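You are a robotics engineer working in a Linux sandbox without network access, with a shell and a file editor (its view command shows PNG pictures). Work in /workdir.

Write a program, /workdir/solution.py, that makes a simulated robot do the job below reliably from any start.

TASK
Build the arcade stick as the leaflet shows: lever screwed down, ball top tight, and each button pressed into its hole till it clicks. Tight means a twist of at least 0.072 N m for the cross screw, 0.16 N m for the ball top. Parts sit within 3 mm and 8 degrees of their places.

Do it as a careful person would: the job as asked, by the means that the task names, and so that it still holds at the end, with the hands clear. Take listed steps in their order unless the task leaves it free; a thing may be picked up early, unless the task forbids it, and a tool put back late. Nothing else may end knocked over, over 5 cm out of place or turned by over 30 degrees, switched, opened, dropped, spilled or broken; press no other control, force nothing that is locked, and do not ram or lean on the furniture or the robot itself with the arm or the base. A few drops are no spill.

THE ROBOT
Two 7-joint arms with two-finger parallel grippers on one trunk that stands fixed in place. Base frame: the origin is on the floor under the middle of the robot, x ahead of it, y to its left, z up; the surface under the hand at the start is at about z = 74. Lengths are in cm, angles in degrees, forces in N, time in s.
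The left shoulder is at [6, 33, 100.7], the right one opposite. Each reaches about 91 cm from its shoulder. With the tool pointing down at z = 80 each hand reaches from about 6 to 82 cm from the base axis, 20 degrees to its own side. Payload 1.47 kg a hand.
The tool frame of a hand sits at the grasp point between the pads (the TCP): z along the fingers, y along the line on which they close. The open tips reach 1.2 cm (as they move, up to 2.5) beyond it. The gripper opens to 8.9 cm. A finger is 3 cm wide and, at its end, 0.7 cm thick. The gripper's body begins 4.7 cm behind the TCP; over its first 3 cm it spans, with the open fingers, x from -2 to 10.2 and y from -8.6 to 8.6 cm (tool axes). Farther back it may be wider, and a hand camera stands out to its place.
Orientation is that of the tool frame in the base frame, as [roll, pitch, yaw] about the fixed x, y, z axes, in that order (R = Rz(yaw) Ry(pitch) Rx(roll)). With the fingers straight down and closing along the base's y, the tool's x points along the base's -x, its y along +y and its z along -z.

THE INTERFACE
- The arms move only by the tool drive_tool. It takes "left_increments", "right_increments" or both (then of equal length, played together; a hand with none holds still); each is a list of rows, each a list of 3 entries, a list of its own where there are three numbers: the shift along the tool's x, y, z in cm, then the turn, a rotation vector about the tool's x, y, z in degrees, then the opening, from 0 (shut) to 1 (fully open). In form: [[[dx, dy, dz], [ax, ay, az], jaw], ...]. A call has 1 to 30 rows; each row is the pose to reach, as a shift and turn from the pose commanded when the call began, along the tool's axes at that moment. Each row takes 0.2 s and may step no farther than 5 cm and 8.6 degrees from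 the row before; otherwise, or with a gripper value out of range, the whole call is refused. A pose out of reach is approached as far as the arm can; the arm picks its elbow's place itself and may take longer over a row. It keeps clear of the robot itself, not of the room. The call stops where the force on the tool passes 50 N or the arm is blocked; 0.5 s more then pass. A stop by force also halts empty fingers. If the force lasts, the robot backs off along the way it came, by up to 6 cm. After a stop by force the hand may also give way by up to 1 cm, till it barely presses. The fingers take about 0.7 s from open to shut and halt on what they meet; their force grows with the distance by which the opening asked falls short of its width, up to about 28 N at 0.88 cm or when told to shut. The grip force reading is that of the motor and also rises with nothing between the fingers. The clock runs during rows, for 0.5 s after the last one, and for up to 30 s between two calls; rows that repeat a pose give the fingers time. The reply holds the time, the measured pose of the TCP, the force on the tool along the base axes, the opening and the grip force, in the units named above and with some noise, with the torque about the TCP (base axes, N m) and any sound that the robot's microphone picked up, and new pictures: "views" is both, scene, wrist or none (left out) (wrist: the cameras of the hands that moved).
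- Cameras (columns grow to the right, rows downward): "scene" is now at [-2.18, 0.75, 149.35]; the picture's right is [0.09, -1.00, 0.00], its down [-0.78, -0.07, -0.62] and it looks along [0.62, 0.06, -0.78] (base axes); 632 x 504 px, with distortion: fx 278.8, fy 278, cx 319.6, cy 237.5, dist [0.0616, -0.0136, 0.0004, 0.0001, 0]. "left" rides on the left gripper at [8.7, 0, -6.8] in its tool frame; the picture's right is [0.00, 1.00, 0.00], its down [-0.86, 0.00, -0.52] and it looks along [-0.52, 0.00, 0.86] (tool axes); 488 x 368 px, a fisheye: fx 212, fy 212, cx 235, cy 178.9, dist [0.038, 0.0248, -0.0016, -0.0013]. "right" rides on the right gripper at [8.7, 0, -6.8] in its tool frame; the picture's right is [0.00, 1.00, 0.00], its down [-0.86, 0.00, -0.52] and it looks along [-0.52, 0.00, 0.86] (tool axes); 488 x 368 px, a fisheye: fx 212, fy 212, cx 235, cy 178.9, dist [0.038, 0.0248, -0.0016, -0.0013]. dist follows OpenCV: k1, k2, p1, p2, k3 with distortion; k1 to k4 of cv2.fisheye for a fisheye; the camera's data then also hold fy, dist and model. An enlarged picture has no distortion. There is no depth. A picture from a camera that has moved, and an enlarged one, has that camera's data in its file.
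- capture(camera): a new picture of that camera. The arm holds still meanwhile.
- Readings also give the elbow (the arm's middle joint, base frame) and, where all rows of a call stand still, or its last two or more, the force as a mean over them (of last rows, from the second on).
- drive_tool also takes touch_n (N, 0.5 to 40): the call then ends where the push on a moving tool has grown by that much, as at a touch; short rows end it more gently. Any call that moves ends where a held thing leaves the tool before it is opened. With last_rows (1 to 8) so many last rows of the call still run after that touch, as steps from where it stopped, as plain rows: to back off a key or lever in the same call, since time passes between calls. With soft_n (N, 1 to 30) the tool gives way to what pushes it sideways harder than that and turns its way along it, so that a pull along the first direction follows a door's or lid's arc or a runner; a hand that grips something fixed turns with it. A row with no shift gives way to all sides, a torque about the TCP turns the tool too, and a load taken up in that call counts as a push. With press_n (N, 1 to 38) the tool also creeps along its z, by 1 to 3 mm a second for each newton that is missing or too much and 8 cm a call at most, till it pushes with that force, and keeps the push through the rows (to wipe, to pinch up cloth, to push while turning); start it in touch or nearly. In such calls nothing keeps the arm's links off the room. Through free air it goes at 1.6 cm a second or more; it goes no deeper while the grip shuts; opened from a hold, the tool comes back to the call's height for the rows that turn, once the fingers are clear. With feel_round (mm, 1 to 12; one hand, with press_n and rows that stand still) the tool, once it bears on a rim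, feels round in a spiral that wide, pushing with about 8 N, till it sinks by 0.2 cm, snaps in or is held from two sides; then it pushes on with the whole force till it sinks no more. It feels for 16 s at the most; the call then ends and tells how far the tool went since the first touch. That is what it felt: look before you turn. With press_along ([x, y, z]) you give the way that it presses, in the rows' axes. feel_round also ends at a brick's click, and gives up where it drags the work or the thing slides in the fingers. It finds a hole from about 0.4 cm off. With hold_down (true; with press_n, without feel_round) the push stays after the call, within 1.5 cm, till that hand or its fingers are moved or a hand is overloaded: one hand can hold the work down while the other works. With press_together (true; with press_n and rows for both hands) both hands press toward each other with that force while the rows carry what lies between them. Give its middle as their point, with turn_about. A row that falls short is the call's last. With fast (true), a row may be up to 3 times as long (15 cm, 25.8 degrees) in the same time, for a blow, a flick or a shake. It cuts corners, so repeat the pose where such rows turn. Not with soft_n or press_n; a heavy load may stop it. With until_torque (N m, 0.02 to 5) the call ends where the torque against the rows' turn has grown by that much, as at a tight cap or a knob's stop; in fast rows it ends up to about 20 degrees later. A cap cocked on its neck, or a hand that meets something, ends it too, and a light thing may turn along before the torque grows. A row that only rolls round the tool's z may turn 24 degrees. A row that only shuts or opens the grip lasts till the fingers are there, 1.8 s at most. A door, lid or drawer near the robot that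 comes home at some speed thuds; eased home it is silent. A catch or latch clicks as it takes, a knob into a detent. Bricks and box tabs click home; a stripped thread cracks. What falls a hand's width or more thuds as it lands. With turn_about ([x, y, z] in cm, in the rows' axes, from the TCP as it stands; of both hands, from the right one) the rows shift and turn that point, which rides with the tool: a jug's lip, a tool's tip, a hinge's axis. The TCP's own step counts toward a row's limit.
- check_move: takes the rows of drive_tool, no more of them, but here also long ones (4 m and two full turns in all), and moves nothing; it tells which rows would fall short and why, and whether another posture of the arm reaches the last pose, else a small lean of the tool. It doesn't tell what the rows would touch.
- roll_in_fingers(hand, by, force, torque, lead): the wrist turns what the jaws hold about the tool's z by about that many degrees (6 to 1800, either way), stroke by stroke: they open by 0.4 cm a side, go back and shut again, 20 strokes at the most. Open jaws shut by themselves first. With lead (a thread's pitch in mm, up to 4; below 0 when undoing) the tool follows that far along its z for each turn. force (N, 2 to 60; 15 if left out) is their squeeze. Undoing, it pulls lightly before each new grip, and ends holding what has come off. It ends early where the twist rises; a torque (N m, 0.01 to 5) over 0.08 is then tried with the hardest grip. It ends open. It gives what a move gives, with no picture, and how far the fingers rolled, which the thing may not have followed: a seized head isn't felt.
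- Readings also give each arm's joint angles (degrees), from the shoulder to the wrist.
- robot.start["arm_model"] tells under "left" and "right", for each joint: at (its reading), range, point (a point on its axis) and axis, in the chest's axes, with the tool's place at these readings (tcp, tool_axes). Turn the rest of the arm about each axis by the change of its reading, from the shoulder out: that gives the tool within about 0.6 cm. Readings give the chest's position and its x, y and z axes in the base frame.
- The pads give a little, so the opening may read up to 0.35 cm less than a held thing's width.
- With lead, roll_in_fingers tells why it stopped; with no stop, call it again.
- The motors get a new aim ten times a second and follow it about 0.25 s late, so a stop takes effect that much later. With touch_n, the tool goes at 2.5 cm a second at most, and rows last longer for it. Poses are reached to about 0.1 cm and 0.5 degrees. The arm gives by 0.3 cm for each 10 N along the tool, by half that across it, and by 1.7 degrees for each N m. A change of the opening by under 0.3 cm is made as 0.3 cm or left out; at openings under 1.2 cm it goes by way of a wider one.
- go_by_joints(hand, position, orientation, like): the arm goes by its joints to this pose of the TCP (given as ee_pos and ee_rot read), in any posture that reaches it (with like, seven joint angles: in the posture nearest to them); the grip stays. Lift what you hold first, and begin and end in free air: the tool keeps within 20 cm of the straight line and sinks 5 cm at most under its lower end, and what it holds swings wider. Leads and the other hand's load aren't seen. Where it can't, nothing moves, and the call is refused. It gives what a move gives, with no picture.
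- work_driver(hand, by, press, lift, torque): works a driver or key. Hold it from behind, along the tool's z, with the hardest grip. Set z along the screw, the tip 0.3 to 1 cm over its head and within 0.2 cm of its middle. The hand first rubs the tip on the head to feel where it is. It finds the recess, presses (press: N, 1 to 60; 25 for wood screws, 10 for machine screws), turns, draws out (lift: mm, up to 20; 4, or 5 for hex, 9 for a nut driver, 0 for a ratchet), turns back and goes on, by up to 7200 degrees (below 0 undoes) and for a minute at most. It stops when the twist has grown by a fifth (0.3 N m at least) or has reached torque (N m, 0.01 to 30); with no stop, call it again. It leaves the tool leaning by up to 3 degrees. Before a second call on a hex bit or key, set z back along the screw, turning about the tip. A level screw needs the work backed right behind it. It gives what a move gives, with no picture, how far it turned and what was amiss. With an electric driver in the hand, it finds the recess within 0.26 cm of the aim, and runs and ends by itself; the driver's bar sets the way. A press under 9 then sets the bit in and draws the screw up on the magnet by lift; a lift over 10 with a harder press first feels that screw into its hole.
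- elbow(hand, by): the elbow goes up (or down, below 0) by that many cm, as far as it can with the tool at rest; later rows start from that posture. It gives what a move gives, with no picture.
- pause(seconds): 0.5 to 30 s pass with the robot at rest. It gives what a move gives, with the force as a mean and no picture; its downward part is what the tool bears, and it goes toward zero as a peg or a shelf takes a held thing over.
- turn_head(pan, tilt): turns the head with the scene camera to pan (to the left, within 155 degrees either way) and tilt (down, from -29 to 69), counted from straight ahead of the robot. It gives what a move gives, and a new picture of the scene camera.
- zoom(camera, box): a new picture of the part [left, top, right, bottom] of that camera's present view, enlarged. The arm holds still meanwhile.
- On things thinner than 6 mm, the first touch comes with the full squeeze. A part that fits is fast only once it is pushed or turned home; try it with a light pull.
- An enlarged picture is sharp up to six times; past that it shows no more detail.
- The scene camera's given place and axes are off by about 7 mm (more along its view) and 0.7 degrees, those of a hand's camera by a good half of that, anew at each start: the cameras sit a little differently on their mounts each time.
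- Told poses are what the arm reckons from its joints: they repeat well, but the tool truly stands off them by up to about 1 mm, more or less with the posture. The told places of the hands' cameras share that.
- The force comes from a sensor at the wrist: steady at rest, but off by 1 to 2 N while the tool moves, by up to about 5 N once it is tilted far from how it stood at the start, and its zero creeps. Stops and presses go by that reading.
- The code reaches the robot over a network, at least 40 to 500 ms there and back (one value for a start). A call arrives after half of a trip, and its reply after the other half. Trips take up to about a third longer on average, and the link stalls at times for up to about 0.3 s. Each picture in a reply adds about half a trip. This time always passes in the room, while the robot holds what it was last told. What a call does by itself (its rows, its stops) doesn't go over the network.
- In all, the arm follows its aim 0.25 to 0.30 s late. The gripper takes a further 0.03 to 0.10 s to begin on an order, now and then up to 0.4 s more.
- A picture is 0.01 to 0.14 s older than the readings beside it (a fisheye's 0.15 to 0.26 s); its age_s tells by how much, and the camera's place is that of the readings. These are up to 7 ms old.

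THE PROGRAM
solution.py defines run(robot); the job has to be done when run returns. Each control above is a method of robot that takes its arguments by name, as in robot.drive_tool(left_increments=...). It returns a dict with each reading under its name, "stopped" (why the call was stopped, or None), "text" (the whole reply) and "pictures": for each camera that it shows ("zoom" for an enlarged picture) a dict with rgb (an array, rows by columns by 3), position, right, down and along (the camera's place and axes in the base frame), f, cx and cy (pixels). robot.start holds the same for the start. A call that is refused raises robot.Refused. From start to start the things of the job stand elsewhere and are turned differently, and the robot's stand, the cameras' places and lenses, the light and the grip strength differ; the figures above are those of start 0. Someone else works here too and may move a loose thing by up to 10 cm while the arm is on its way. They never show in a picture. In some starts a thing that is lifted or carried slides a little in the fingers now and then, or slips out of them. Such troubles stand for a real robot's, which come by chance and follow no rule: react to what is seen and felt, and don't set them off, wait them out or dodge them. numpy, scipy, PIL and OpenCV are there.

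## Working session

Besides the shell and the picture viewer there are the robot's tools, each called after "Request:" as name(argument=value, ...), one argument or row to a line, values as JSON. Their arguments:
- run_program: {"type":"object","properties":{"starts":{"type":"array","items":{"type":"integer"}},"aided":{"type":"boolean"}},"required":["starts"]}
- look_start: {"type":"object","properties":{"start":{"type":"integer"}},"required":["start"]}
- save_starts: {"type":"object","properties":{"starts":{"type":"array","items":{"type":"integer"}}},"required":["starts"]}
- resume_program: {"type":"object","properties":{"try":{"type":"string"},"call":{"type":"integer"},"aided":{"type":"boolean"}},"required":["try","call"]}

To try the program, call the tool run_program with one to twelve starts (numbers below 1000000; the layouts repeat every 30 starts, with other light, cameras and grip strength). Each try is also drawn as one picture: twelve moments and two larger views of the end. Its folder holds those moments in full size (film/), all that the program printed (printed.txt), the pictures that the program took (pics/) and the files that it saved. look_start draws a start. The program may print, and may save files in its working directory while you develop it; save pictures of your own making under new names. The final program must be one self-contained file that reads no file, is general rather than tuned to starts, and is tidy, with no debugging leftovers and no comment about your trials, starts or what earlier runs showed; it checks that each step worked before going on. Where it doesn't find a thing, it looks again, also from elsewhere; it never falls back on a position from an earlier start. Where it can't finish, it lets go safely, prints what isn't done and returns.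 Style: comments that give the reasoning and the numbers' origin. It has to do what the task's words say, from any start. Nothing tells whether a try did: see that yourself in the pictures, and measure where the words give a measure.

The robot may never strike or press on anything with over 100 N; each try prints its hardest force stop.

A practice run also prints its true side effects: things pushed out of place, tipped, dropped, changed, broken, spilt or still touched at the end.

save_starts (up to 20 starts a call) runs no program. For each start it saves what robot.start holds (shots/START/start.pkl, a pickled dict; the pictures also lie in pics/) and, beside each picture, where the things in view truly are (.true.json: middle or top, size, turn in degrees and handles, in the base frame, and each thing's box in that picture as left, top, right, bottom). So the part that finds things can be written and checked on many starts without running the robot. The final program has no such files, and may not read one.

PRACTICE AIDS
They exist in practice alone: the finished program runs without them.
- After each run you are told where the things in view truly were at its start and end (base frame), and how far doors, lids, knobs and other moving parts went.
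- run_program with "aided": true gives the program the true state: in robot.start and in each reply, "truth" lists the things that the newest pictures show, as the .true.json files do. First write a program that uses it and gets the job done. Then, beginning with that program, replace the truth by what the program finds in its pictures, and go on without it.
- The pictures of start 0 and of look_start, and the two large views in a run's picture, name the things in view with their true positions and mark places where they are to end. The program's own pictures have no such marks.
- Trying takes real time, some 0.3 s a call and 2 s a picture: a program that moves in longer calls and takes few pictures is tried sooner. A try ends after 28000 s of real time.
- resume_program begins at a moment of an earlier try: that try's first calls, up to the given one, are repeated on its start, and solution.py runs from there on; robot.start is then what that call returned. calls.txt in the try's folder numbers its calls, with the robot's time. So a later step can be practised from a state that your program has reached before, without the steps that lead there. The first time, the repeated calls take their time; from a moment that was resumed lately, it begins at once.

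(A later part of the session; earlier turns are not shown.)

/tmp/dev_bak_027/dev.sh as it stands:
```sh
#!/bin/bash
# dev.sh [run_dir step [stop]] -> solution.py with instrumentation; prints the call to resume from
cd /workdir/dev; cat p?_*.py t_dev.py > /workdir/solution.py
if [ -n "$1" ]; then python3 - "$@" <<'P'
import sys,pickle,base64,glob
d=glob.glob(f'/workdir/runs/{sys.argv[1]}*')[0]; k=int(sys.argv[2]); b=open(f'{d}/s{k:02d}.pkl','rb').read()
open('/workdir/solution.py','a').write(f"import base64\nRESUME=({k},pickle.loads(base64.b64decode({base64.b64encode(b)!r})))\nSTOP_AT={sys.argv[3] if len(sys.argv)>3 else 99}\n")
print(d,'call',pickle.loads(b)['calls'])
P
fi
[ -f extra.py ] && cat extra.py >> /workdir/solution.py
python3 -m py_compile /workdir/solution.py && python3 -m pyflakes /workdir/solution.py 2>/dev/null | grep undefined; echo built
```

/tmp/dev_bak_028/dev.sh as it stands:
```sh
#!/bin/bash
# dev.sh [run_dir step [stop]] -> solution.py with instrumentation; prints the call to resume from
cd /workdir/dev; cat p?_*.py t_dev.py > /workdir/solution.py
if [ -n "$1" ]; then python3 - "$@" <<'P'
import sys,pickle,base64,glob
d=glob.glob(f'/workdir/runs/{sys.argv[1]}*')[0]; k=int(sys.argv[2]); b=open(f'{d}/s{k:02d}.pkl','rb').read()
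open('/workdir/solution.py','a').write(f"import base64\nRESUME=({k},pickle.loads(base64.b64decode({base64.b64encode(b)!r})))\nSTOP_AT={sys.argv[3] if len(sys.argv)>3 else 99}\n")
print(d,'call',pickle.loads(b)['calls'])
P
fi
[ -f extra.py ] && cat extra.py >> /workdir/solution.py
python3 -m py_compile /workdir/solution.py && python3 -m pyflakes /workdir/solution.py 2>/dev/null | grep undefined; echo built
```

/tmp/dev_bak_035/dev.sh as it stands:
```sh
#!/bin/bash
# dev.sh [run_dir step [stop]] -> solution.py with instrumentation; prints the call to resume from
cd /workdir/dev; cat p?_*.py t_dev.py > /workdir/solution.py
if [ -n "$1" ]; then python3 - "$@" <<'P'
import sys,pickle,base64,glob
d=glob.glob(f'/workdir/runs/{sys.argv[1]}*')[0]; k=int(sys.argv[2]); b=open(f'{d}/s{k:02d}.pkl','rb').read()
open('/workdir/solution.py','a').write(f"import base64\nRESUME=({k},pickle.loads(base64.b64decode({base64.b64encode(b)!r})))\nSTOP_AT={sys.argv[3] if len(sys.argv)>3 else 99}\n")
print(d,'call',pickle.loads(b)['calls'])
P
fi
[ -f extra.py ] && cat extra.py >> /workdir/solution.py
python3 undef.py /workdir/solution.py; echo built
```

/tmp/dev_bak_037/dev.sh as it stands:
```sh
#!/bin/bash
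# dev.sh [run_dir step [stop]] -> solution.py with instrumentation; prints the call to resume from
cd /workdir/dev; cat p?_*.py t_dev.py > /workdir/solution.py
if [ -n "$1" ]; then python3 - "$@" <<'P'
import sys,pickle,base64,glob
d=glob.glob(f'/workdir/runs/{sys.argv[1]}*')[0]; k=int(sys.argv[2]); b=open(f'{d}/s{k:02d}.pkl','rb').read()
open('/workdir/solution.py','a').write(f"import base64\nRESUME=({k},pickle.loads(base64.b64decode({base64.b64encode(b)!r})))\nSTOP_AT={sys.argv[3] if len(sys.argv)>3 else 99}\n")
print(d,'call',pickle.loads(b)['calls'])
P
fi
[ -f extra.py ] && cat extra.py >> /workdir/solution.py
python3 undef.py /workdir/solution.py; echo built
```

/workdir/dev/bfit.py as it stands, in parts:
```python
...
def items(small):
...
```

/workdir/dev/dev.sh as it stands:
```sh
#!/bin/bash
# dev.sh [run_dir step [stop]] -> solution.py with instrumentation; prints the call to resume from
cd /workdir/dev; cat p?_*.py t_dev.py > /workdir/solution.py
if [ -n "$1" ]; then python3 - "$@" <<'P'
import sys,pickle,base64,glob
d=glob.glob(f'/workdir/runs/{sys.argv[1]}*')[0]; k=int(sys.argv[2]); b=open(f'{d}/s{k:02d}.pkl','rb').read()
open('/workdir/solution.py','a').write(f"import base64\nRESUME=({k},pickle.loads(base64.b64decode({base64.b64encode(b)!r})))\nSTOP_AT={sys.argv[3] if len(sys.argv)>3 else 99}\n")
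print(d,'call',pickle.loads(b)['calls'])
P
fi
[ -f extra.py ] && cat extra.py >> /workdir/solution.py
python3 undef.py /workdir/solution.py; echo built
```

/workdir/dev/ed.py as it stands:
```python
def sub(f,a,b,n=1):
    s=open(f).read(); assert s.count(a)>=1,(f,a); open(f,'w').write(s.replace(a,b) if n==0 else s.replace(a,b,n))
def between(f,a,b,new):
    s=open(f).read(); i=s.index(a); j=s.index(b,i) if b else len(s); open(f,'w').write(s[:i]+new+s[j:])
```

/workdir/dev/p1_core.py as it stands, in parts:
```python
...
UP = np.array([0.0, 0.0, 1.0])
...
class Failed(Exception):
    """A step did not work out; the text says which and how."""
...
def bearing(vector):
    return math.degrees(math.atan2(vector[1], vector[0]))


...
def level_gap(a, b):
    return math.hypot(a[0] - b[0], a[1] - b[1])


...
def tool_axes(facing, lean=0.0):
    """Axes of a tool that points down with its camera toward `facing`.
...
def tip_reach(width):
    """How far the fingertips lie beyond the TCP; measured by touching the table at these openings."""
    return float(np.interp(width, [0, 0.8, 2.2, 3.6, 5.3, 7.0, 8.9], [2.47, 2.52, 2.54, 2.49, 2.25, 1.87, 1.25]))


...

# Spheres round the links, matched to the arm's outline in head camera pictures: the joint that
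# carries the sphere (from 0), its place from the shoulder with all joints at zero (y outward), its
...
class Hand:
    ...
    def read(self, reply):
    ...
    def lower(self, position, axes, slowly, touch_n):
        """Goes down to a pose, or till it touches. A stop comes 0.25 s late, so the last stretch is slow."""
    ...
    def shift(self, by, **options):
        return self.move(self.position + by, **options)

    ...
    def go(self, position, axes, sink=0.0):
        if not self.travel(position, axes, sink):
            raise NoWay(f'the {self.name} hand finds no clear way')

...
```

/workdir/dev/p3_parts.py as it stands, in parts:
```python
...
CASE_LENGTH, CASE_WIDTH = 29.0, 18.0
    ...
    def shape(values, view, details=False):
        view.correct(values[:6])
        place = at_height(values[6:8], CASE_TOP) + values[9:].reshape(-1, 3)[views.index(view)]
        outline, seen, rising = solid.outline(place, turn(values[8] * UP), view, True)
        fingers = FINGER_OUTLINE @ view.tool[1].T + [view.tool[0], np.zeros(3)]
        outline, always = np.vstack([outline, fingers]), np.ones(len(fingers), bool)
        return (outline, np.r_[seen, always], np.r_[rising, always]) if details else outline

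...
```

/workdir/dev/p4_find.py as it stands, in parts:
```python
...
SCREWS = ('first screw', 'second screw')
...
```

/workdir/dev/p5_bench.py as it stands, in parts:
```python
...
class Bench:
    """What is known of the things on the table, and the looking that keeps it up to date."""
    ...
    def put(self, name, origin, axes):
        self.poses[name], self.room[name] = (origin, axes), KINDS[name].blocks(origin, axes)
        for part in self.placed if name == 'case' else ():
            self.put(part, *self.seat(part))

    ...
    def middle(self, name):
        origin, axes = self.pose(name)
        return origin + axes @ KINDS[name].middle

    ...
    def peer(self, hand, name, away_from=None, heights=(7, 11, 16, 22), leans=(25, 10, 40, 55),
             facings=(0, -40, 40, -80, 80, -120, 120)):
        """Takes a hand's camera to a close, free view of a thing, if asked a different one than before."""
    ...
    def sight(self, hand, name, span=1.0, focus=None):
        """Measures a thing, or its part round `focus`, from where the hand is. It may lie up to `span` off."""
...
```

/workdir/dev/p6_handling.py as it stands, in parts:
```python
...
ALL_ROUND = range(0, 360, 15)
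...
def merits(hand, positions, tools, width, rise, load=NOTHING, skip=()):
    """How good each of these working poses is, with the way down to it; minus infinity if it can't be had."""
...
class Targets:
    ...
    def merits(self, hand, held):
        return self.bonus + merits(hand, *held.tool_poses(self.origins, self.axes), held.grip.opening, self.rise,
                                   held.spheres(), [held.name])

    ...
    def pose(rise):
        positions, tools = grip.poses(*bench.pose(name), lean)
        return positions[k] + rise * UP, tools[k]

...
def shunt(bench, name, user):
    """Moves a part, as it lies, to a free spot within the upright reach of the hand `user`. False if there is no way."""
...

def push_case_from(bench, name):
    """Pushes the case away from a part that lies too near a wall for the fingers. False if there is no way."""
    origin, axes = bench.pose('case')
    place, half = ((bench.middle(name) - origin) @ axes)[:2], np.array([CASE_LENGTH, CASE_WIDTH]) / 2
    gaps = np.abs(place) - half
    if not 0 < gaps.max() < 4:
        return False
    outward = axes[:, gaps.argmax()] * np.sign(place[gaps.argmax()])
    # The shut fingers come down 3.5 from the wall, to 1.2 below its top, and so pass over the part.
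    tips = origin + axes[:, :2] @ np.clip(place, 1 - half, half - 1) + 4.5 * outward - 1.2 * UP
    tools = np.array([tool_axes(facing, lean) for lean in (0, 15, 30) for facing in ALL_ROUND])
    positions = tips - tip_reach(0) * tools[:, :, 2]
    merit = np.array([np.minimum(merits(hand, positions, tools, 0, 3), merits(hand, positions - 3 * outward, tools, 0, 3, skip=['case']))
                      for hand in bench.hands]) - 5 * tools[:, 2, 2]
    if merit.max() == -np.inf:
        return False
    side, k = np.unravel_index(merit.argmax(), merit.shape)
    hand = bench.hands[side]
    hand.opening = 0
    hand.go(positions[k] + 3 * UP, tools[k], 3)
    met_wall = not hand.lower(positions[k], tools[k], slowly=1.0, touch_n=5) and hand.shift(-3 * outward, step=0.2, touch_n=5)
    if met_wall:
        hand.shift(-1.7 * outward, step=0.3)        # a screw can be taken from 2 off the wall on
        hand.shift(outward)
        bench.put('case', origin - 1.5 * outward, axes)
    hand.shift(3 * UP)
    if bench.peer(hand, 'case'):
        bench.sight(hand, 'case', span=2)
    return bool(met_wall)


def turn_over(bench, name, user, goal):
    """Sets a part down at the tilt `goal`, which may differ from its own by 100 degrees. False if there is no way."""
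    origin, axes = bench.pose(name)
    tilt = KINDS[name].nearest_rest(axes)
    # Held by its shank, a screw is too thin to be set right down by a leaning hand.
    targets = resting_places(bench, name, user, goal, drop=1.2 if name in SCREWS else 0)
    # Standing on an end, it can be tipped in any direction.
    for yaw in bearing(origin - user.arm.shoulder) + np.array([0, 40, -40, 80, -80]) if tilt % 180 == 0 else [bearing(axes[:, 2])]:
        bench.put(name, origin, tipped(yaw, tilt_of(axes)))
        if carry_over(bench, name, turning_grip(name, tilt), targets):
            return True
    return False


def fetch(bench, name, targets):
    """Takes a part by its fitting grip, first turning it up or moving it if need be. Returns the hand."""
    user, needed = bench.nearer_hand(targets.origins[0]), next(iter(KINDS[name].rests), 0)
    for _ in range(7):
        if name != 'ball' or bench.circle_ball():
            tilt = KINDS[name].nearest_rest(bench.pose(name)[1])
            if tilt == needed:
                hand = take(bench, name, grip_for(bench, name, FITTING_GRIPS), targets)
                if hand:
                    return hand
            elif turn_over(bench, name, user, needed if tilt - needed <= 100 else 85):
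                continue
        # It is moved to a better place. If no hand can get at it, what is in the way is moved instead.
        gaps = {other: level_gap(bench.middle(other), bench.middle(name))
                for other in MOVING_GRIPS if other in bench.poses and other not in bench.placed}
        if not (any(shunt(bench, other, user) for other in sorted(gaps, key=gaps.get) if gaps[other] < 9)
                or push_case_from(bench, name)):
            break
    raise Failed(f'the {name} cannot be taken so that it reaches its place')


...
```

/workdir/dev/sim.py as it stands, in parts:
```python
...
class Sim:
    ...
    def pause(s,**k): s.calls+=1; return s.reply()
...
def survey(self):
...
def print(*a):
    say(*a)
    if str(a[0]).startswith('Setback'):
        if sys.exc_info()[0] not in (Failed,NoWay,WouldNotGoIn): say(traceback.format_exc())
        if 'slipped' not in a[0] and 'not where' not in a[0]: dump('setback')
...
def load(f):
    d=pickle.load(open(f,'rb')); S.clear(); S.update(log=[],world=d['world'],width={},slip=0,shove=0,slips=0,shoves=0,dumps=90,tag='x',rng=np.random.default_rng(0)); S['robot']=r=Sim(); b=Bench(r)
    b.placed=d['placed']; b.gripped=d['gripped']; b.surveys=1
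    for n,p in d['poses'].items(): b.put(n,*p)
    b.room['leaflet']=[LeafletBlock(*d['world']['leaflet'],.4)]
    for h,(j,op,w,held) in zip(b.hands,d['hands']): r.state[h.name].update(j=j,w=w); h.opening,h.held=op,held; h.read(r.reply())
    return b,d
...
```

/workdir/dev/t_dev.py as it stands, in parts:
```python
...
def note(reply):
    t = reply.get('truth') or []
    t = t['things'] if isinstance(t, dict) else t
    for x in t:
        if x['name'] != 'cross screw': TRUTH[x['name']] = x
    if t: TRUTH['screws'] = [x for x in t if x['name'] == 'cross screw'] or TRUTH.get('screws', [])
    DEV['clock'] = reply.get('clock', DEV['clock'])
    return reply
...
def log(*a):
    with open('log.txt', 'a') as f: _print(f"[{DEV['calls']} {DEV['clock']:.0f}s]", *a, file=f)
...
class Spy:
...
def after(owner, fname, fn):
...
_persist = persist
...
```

```bash
cd /workdir/dev && python3 - <<'E'
from ed import *
between('p6_handling.py','        # It is moved to a better place. If no hand','''    raise Failed(f'the {name} cannot be taken so that''','''        if name not in MOVING_GRIPS or not (shunt(bench, name, user) or make_room(bench, name, user)):
            break
''')
sub('p6_handling.py','''def turn_over(bench, name, user, goal):''','''def make_room(bench, name, user):
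    """Moves the case or the nearest loose part away from a part that no hand can get at. False if there is no way."""
    gaps = {other: level_gap(bench.middle(other), bench.middle(name))
            for other in MOVING_GRIPS if other in bench.poses and other not in (name, *bench.placed)}
    return push_case_from(bench, name) or any(shunt(bench, other, user) for other in sorted(gaps, key=gaps.get) if gaps[other] < 9)


def turn_over(bench, name, user, goal):''')
import pickle,base64
st=pickle.load(open('/workdir/shots/235/start.pkl','rb'))
import numpy as np
st={k:v for k,v in st.items() if k!='truth'}
st['pictures']={k:{a:(b if a!='rgb' else np.zeros(b.shape[:2]+(0,))) for a,b in p.items()} for k,p in st['pictures'].items()}
open('extra.py','w').write(f'''
import base64
START=pickle.loads(base64.b64decode({base64.b64encode(pickle.dumps(st))!r}))
def run(robot):
    now=note(robot.pause(seconds=.5)); spy=Spy(robot); spy.start=START
    bench=Bench(spy); DEV['bench']=bench
    for h in bench.hands: h.read(now)
    bench.placed=['lever','first screw']
    try:
        bench.survey()
        _persist(bench,set_screw_in,'second screw')
        for n in SCREWS: _persist(bench,drive_screw,n)
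    except SystemExit: pass
    except Exception: print(traceback.format_exc())
''')
E
./dev.sh; rm extra.py; sed -n 405,413p ../runs/050_start235/calls.txt; OMP_NUM_THREADS=1 python3 sim.py 7 7 17
```

```text
built
405 608.3 s drive_tool
406 610.6 s drive_tool
407 610.8 s check_move
408 613.5 s drive_tool
409 615.8 s drive_tool
410 615.9 s check_move
411 619.9 s drive_tool
412 621.2 s go_by_joints
413 621.3 s zoom
7_7 FAIL 1147 31s slips 2 shoves 1 [666] Setback: the second screw cannot be taken so that it reaches its place. | [785] Setback: the second screw cannot be taken so that it reaches its place. | [905] Setback: the second screw cannot be taken so that it reaches its place. | [1024] Setback: the second screw cannot be taken so that it reaches its place. | [1143] Setback: the second screw cannot be taken so that it reaches its place. | [1143] Not done: set the second screw in; drive the first screw; drive the second screw; put the dri
17_7 OK 1026 29s slips 3 shoves 0 
```

Request:
resume_program(
  try="050_start235",
  call=412,
  aided=true,
)

```text
start 235: the program ran to its end; ended at 1022 s after 239 calls; force stops 0; side effects: stick tools power is still touched; picture: runs/052_start235/film.png
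truly, at the start (base frame, cm): arcade stick case middle [50.8, 5.0, 76.6], turned -158.0 degrees; joystick lever middle [59.6, 33.3, 77.7], turned -45.0 degrees; dust washer middle [75.1, 34.7, 76.9], turned -70.0 degrees; ball top middle [68.9, 48.7, 75.7], turned 104.0 degrees; pink push button middle [31.6, -12.9, 75.6], turned -44.0 degrees; white push button middle [77.0, -7.6, 75.6], turned 14.0 degrees; green push button middle [55.8, -25.1, 75.6], turned 16.0 degrees; blue push button middle [68.0, -17.6, 75.6], turned 2.0 degrees; red push button middle [55.8, -15.1, 75.6], turned -129.0 degrees; grey push button middle [64.3, -26.7, 75.6], turned -109.0 degrees; orange push button middle [71.3, -5.5, 75.6], turned 6.0 degrees; yellow push button middle [85.7, -19.4, 75.6], turned -166.0 degrees; electric cross screwdriver middle [44.9, 29.7, 89.9], turned -67.0 degrees; way bar (green end pushed in: it drives in; red: o middle [44.5, 29.5, 84.8], slid to 0.5 (shut -0.5, open 0.5); electric cross screwdriver shaft middle [45.0, 29.7, 79.5], turned to -0.0 degrees (shut 0.0, open 360.0); tool block middle [45.0, 29.7, 77.5], turned -67.0 degrees
truly, at the end (base frame, cm): arcade stick case middle [51.0, 4.7, 76.6], turned -159.0 degrees; joystick lever middle [58.6, 7.6, 79.9], turned -159.0 degrees; dust washer middle [75.1, 34.7, 76.9], turned -70.0 degrees; cross screw middle [57.4, 10.7, 79.0], turned -83.0 degrees; cross screw middle [59.8, 4.3, 79.0], turned -123.0 degrees; ball top middle [68.9, 48.7, 75.7], turned 104.0 degrees; pink push button middle [31.6, -12.9, 75.6], turned -44.0 degrees; white push button middle [77.0, -7.6, 75.6], turned 14.0 degrees; green push button middle [55.8, -25.1, 75.6], turned 16.0 degrees; blue push button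 middle [68.0, -17.6, 75.6], turned 2.0 degrees; red push button middle [55.8, -15.1, 75.6], turned -129.0 degrees; grey push button middle [64.3, -26.7, 75.6], turned -109.0 degrees; orange push button middle [71.3, -5.5, 75.6], turned 6.0 degrees; yellow push button middle [85.7, -19.4, 75.6], turned -166.0 degrees; electric cross screwdriver middle [57.4, 10.9, 98.2], turned -100.0 degrees; way bar (green end pushed in: it drives in; red: o middle [56.8, 10.9, 93.1], slid to 0.5 (shut -0.5, open 0.5)
truly, parts that move: way bar (green end pushed in: it drives in; red: o slides from -5 (shut) to 5 (open) mm: 5 at the start, 5 to 5 on the way, 5 at the end; electric cross screwdriver shaft turns from 0 (shut) to 360 (open) degrees: -0 at the start, -2340.5 to -0 on the way, -2340.5 at the end
```

```bash
cd /workdir && cut -c1-230 runs/052_start235/log.txt; ls dev/extra.py 2>&1
```

```text
[98 748s]  sight l driver #1 q 0.70 err [-0.01 -0.03  0.02] tilt 0.0/0 tip [-0.11 -0.03  0.02] yaw -0.1
[108 770s]  inspect red [ 55.97 -15.08  74.  ] True #2 q 0.36 err [ 0.11  0.27 -0.08] tilt 180.0/0
[119 790s]  inspect ball [68.85 48.83 75.66] True #3 q 0.98 err [-0.06  0.1  -0.15] tilt 0.0/0
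[119 790s]  inspect second screw [87.9  25.86 74.35] False #4 q 0.98 err [10.64 29.5   0.77] tilt 0.0/80
[119 790s]  inspect second screw [87.98 28.75 74.35] False #5 q 0.98 err [10.64 29.5   0.77] tilt 0.0/80
[119 790s]  inspect second screw [90.98 17.85 74.35] False #6 q 0.98 err [10.64 29.5   0.77] tilt 0.0/80
[127 805s]  inspect second screw [58.3  19.47 74.35] True #8 q 0.38 err [ 0.03 -0.01  0.05] tilt 80.0/80
[127 805s]  survey []
[138 825s]  sight l case #9 q 0.99 err [0.   0.03 0.03] tilt 0.0/0 yaw -0.4
[142 833s]  sight l second screw #10 q 0.65 err [-0.04  0.07  0.06] tilt 80.0/80
[144 838s]   lower touch off [-0.05 -0.02  0.12] F [ 0.4 -0.5  0.7]
[145 840s]  grip second screw l lean 5 reach 53 w 0.96 at [57.53 19.73 76.68]
[149 851s]   lower touch off [ 0.06 -0.06  0.32] F [ 0.5 -0.8 -0.1]
[151 854s]  set down [63.67 33.27 80.66]
[159 865s]  inspect second screw [63.04 32.93 74.37] True #12 q 0.44 err [0.1  0.09 0.06] tilt 80.0/80
[163 870s]  sight l second screw #13 q 0.59 err [-0.    0.11  0.05] tilt 80.0/80
[166 876s]  grip second screw l lean 0 reach 56 w 0.93 at [61.73 33.94 76.51]
[172 888s]  sight l case #14 q 0.99 err [-0.01 -0.01  0.02] tilt 0.0/0 yaw -0.3
[182 904s]  held second screw #15 q 0.69 hold [-1.05  0.07  2.07] z [-0.01  0.01 -1.  ] err [-0.05  0.03  0.02] tilt 0.5/0
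[187 913s]  held second screw #16 q 0.72 hold [-1.05  0.01  2.05] z [-0. -0. -1.] err [-0.02  0.03  0.02] tilt 0.7/1
[191 916s]  sight l case #17 q 0.98 err [-0.02 -0.01  0.06] tilt 0.0/0 yaw -0.4
[196 922s]   lower free off [ 0.01 -0.02  0.03] F [ 0.7 -1.2 -0.4]
[202 930s]  seat second screw True h 0.53 #18 q 0.86 err [0.03 0.05 0.06] tilt 0.0/0
[206 935s]  sight l driver #19 q 0.77 err [ 0.02 -0.01  0.05] tilt 0.0/0 tip [-0.08 -0.01  0.05] yaw 0.6
[209 942s]  grip driver l lean 0 reach 39 w 4.19 at [44.93 29.69 94.3 ]
[216 952s]  held driver #21 q 0.98 hold [-0.05  0.02  0.64] z [-0.01 -0.   -1.  ] err [-0.   -0.09  0.05] tilt 0.7/1 tip [ 0.07 -0.07  0.05] yaw -0.5
[220 954s]  sight l case #22 q 1.00 err [-0.06  0.05 -0.01] tilt 0.0/0 yaw -0.3
[223 983s] work_driver | the twist has grown | click 0.0 | []
[230 989s]  held driver #24 q 0.92 hold [-0.08 -0.01  0.65] z [-0.01  0.   -1.  ] err [-0.01  0.06 -0.07] tilt 0.3/0 tip [ 0.04  0.   -0.07] yaw -0.3
[234 992s]  sight l case #25 q 1.00 err [-0.08  0.02 -0.06] tilt 0.0/0 yaw -0.4
[237 1020s] work_driver | the twist has grown | click 0.0 | []
ls: cannot access 'dev/extra.py': No such file or directory
```

```bash
cd /workdir/dev && python3 - <<'E'
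import pickle,base64
st=pickle.load(open('/workdir/shots/235/start.pkl','rb'))
import numpy as np
st={k:v for k,v in st.items() if k!='truth'}
st['pictures']={k:{a:(b if a!='rgb' else np.zeros(b.shape[:2]+(0,))) for a,b in p.items()} for k,p in st['pictures'].items()}
open('extra.py','w').write(f'''
import base64
START=pickle.loads(base64.b64decode({base64.b64encode(pickle.dumps(st))!r}))
def run(robot):
    now=note(robot.pause(seconds=.5)); spy=Spy(robot); spy.start=START
    bench=Bench(spy); DEV['bench']=bench
    for h in bench.hands: h.read(now)
    bench.placed=['lever','first screw']
    try:
        bench.survey()
        after(Hand,'drive',lambda r,h,*a,**k: log('   drive',h.name,h.position,h.axes[:,0],h.axes[:,2],h.force,h.width,str(r)[:60]))
        for _ in range(2):
            log(bench.pose('case')[0],bearing(bench.pose('case')[1][:,0]), (bench.middle('second screw')-bench.pose('case')[0])@bench.pose('case')[1])
            log(push_case_from(bench,'second screw'))
        log(bench.pose('case')[0],bearing(bench.pose('case')[1][:,0]), (bench.middle('second screw')-bench.pose('case')[0])@bench.pose('case')[1])
    except SystemExit: pass
    except Exception: print(traceback.format_exc())
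''')
E
./dev.sh; mv extra.py /tmp/extra235.py
```

```text
built
```

Request:
resume_program(
  try="050_start235",
  call=412,
  aided=true,
)

```text
start 235: the program ran to its end; ended at 846 s after 150 calls; force stops 0; side effects: none; picture: runs/053_start235/film.png
truly, at the start (base frame, cm): arcade stick case middle [50.8, 5.0, 76.6], turned -158.0 degrees; joystick lever middle [59.6, 33.3, 77.7], turned -45.0 degrees; dust washer middle [75.1, 34.7, 76.9], turned -70.0 degrees; ball top middle [68.9, 48.7, 75.7], turned 104.0 degrees; pink push button middle [31.6, -12.9, 75.6], turned -44.0 degrees; white push button middle [77.0, -7.6, 75.6], turned 14.0 degrees; green push button middle [55.8, -25.1, 75.6], turned 16.0 degrees; blue push button middle [68.0, -17.6, 75.6], turned 2.0 degrees; red push button middle [55.8, -15.1, 75.6], turned -129.0 degrees; grey push button middle [64.3, -26.7, 75.6], turned -109.0 degrees; orange push button middle [71.3, -5.5, 75.6], turned 6.0 degrees; yellow push button middle [85.7, -19.4, 75.6], turned -166.0 degrees; electric cross screwdriver middle [44.9, 29.7, 89.9], turned -67.0 degrees; way bar (green end pushed in: it drives in; red: o middle [44.5, 29.5, 84.8], slid to 0.5 (shut -0.5, open 0.5); electric cross screwdriver shaft middle [45.0, 29.7, 79.5], turned to -0.0 degrees (shut 0.0, open 360.0); tool block middle [45.0, 29.7, 77.5], turned -67.0 degrees
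truly, at the end (base frame, cm): arcade stick case middle [51.2, 4.3, 76.6], turned -161.0 degrees; joystick lever middle [58.9, 6.9, 79.9], turned -161.0 degrees; dust washer middle [75.1, 34.7, 76.9], turned -70.0 degrees; cross screw middle [58.2, 19.3, 74.3], turned -178.0 degrees; cross screw middle [60.0, 3.6, 79.5], turned -9.0 degrees; ball top middle [68.9, 48.7, 75.7], turned 104.0 degrees; pink push button middle [31.6, -12.9, 75.6], turned -44.0 degrees; white push button middle [77.0, -7.6, 75.6], turned 14.0 degrees; green push button middle [55.8, -25.1, 75.6], turned 16.0 degrees; blue push button middle [68.0, -17.6, 75.6], turned 2.0 degrees; red push button middle [55.8, -15.1, 75.6], turned -129.0 degrees; grey push button middle [64.3, -26.7, 75.6], turned -109.0 degrees; orange push button middle [71.3, -5.5, 75.6], turned 6.0 degrees; yellow push button middle [85.7, -19.4, 75.6], turned -166.0 degrees; way bar (green end pushed in: it drives in; red: o middle [44.5, 29.5, 84.8], slid to 0.5 (shut -0.5, open 0.5); electric cross screwdriver middle [44.9, 29.7, 89.9], turned -67.0 degrees
truly, parts that move: way bar (green end pushed in: it drives in; red: o slides from -5 (shut) to 5 (open) mm: 5 at the start, 5 to 5 on the way, 5 at the end; electric cross screwdriver shaft turns from 0 (shut) to 360 (open) degrees: -0 at the start, -0 to -0 on the way, -0 at the end
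```

```bash
cd /workdir && tail -32 runs/053_start235/log.txt | cut -c1-230
```

```text
[108 772s]  inspect red [ 55.94 -15.03  74.  ] True #2 q 0.32 err [ 0.1   0.26 -0.1 ] tilt 180.0/0
[119 794s]  inspect ball [68.82 48.81 75.66] True #3 q 0.96 err [-0.05  0.08 -0.13] tilt 0.0/0
[119 794s]  inspect second screw [87.88 25.79 74.35] False #4 q 0.96 err [10.65 29.48  0.79] tilt 0.0/80
[119 794s]  inspect second screw [87.95 28.77 74.35] False #5 q 0.96 err [10.65 29.48  0.79] tilt 0.0/80
[119 794s]  inspect second screw [91.05 17.87 74.35] False #6 q 0.96 err [10.65 29.48  0.79] tilt 0.0/80
[127 809s]  inspect second screw [57.9  18.86 74.35] True #8 q 0.35 err [-0.    0.01  0.05] tilt 80.0/80
[127 809s]  survey []
[127 809s] [51.    5.03 79.2 ] -157.96446956864904 [-12.03 -10.53  -4.85]
[127 809s]    drive right [ 28.04 -46.85 108.05] [ 0.85 -0.53 -0.  ] [-0.  0. -1.] [-0.1 -0.5 -0.5] 8.9 None
[129 814s]    drive left [57.48 21.09 83.47] [ 0.97 -0.26  0.  ] [ 0. -0. -1.] [ 0.6 -0.8 -0.1] 0.0 None
[130 817s]    drive left [57.43 21.18 80.48] [ 0.97 -0.26  0.  ] [ 0. -0. -1.] [ 0.7 -0.9 -0.3] 0.0 None
[131 820s]    drive left [58.15 19.3  80.39] [ 0.97 -0.26  0.  ] [ 0. -0. -1.] [ 0.5  0.1 -0.4] 0.0 stopped in row 14 (left hand): the force on the tool changed
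[132 822s]    drive left [58.92 18.55 80.64] [ 0.97 -0.25 -0.  ] [ 0.    0.01 -1.  ] [-3.  10.5  4.8] 0.0 None
[133 823s]    drive left [58.41 18.6  80.46] [ 0.97 -0.26  0.  ] [ 0. -0. -1.] [ 0.6 -0.7 -0.5] 0.0 None
[134 825s]    drive left [58.46 18.61 83.43] [ 0.97 -0.26  0.  ] [ 0. -0. -1.] [ 0.5 -0.8 -0.3] 0.0 None
[134 825s]    drive right [ 28.04 -46.85 108.05] [ 0.85 -0.53 -0.  ] [-0.  0. -1.] [-0.1 -0.5 -0.5] 8.9 None
[136 827s]    drive left [50.85  4.14 88.02] [ 0.76 -0.49  0.42] [ 0.36 -0.23 -0.91] [ 0.9 -0.4 -0.4] 8.9 None
[138 828s]  sight l case #9 q 0.99 err [-0.06 -0.01  0.05] tilt 0.0/0 yaw 0.1
[138 828s] True
[138 828s] [51.18  4.64 79.25] -159.85524120412674 [-11.64 -11.36  -4.9 ]
[138 828s]    drive right [ 28.04 -46.85 108.05] [ 0.85 -0.53 -0.  ] [-0.  0. -1.] [-0.1 -0.5 -0.5] 8.9 None
[140 832s]    drive left [57.86 20.33 83.53] [ 0.97 -0.26  0.  ] [ 0. -0. -1.] [ 0.5 -0.7 -0.1] 0.0 None
[141 835s]    drive left [57.79 20.41 80.56] [ 0.97 -0.26  0.  ] [ 0. -0. -1.] [ 0.6 -0.6 -0.1] 0.0 None
[142 838s]    drive left [58.48 18.46 80.52] [ 0.97 -0.26 -0.  ] [-0.  0. -1.] [0.4 0.3 0. ] 0.0 stopped in row 14 (left hand): the force on the tool changed
[143 840s]    drive left [59.1  17.93 80.78] [ 0.97 -0.25 -0.01] [-0.01  0.01 -1.  ] [-6.  13.   8.3] 0.0 None
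[144 841s]    drive left [58.83 17.93 80.65] [ 0.97 -0.26  0.  ] [ 0.  0. -1.] [1.  1.5 2.2] 0.0 None
[145 842s]    drive left [58.73 17.77 83.51] [ 0.97 -0.26 -0.  ] [-0.  0. -1.] [ 0.5 -0.6 -0.2] 0.0 None
[145 842s]    drive right [ 28.04 -46.85 108.05] [ 0.85 -0.53 -0.  ] [-0.  0. -1.] [-0.1 -0.5 -0.5] 8.9 None
[147 845s]    drive left [50.94  3.79 88.01] [ 0.76 -0.5   0.42] [ 0.35 -0.23 -0.91] [ 0.7 -0.9 -0.7] 8.9 None
[149 846s]  sight l case #10 q 0.99 err [-0.02 -0.    0.04] tilt 0.0/0 yaw -0.2
[149 846s] True
[149 846s] [51.33  4.35 79.24] -161.21798147237254 [-11.32 -11.95  -4.89]
```

```bash
cd /workdir/dev && python3 - <<'E'
from ed import *
between('p6_handling.py','def push_case_from(','def make_room(','''def push_case_from(bench, name):
    """Pushes the case 1.5 away from a part that lies too near a wall for the fingers. False if there is no way."""
    origin, axes = bench.pose('case')
    place, half = ((bench.middle(name) - origin) @ axes)[:2], np.array([CASE_LENGTH, CASE_WIDTH]) / 2
    gaps = np.abs(place) - half
    if not 0 < gaps.max() < 4:
        return False
    outward = axes[:, gaps.argmax()] * np.sign(place[gaps.argmax()])
    # The shut fingers come down 3.5 from the wall, to 1.2 below its top, and so pass over the part.
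    tips = origin + axes[:, :2] @ np.clip(place, 1 - half, half - 1) + 4.5 * outward - 1.2 * UP
    tools = np.array([tool_axes(facing, lean) for lean in (0, 15, 30) for facing in ALL_ROUND])
    starts = tips - tip_reach(0) * tools[:, :, 2]
    merit = np.array([np.minimum(merits(hand, starts, tools, 0, 3), merits(hand, starts - 4 * outward, tools, 0, 3, skip=['case']))
                      for hand in bench.hands]) - 5 * tools[:, 2, 2]        # the more upright the better
    if merit.max() == -np.inf:
        return False
    side, k = np.unravel_index(merit.argmax(), merit.shape)
    hand = bench.hands[side]
    hand.opening = 0
    hand.go(starts[k] + 3 * UP, tools[k], 3)
    met_wall = not hand.lower(starts[k], tools[k], slowly=1.0, touch_n=5) and hand.shift(-3 * outward, step=0.2, touch_n=5)
    if met_wall:
        hand.shift(-2.5 * outward, step=0.3)        # the arm and the fingers give by 1 before it slides
        hand.shift(1.5 * outward)
        bench.put('case', origin - outward, axes)
    hand.shift(3 * UP)
    if bench.peer(hand, 'case'):
        bench.sight(hand, 'case', span=2)
    return bool(met_wall)


''')
E
./dev.sh; ls extra.py 2>&1; awk 'length>135' p?_*.py
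```

```text
built
ls: cannot access 'extra.py': No such file or directory
    rim = np.vstack([rim, origin + (np.array([(1, 1), (1, -1), (-1, 1), (-1, -1)]) * [CASE_LENGTH / 2, CASE_WIDTH / 2]) @ axes[:, :2].T])
    wall = next((walls[k] for k in np.argsort(-merit)[:6] if merit[k] > -np.inf and hand.travel(*pose(walls[k], 50, 2.5, 3.5), 3)), None)
```

```bash
cd /workdir/dev && echo "STOP_AT=5" > extra.py && ./dev.sh && rm extra.py
```

```text
built
```

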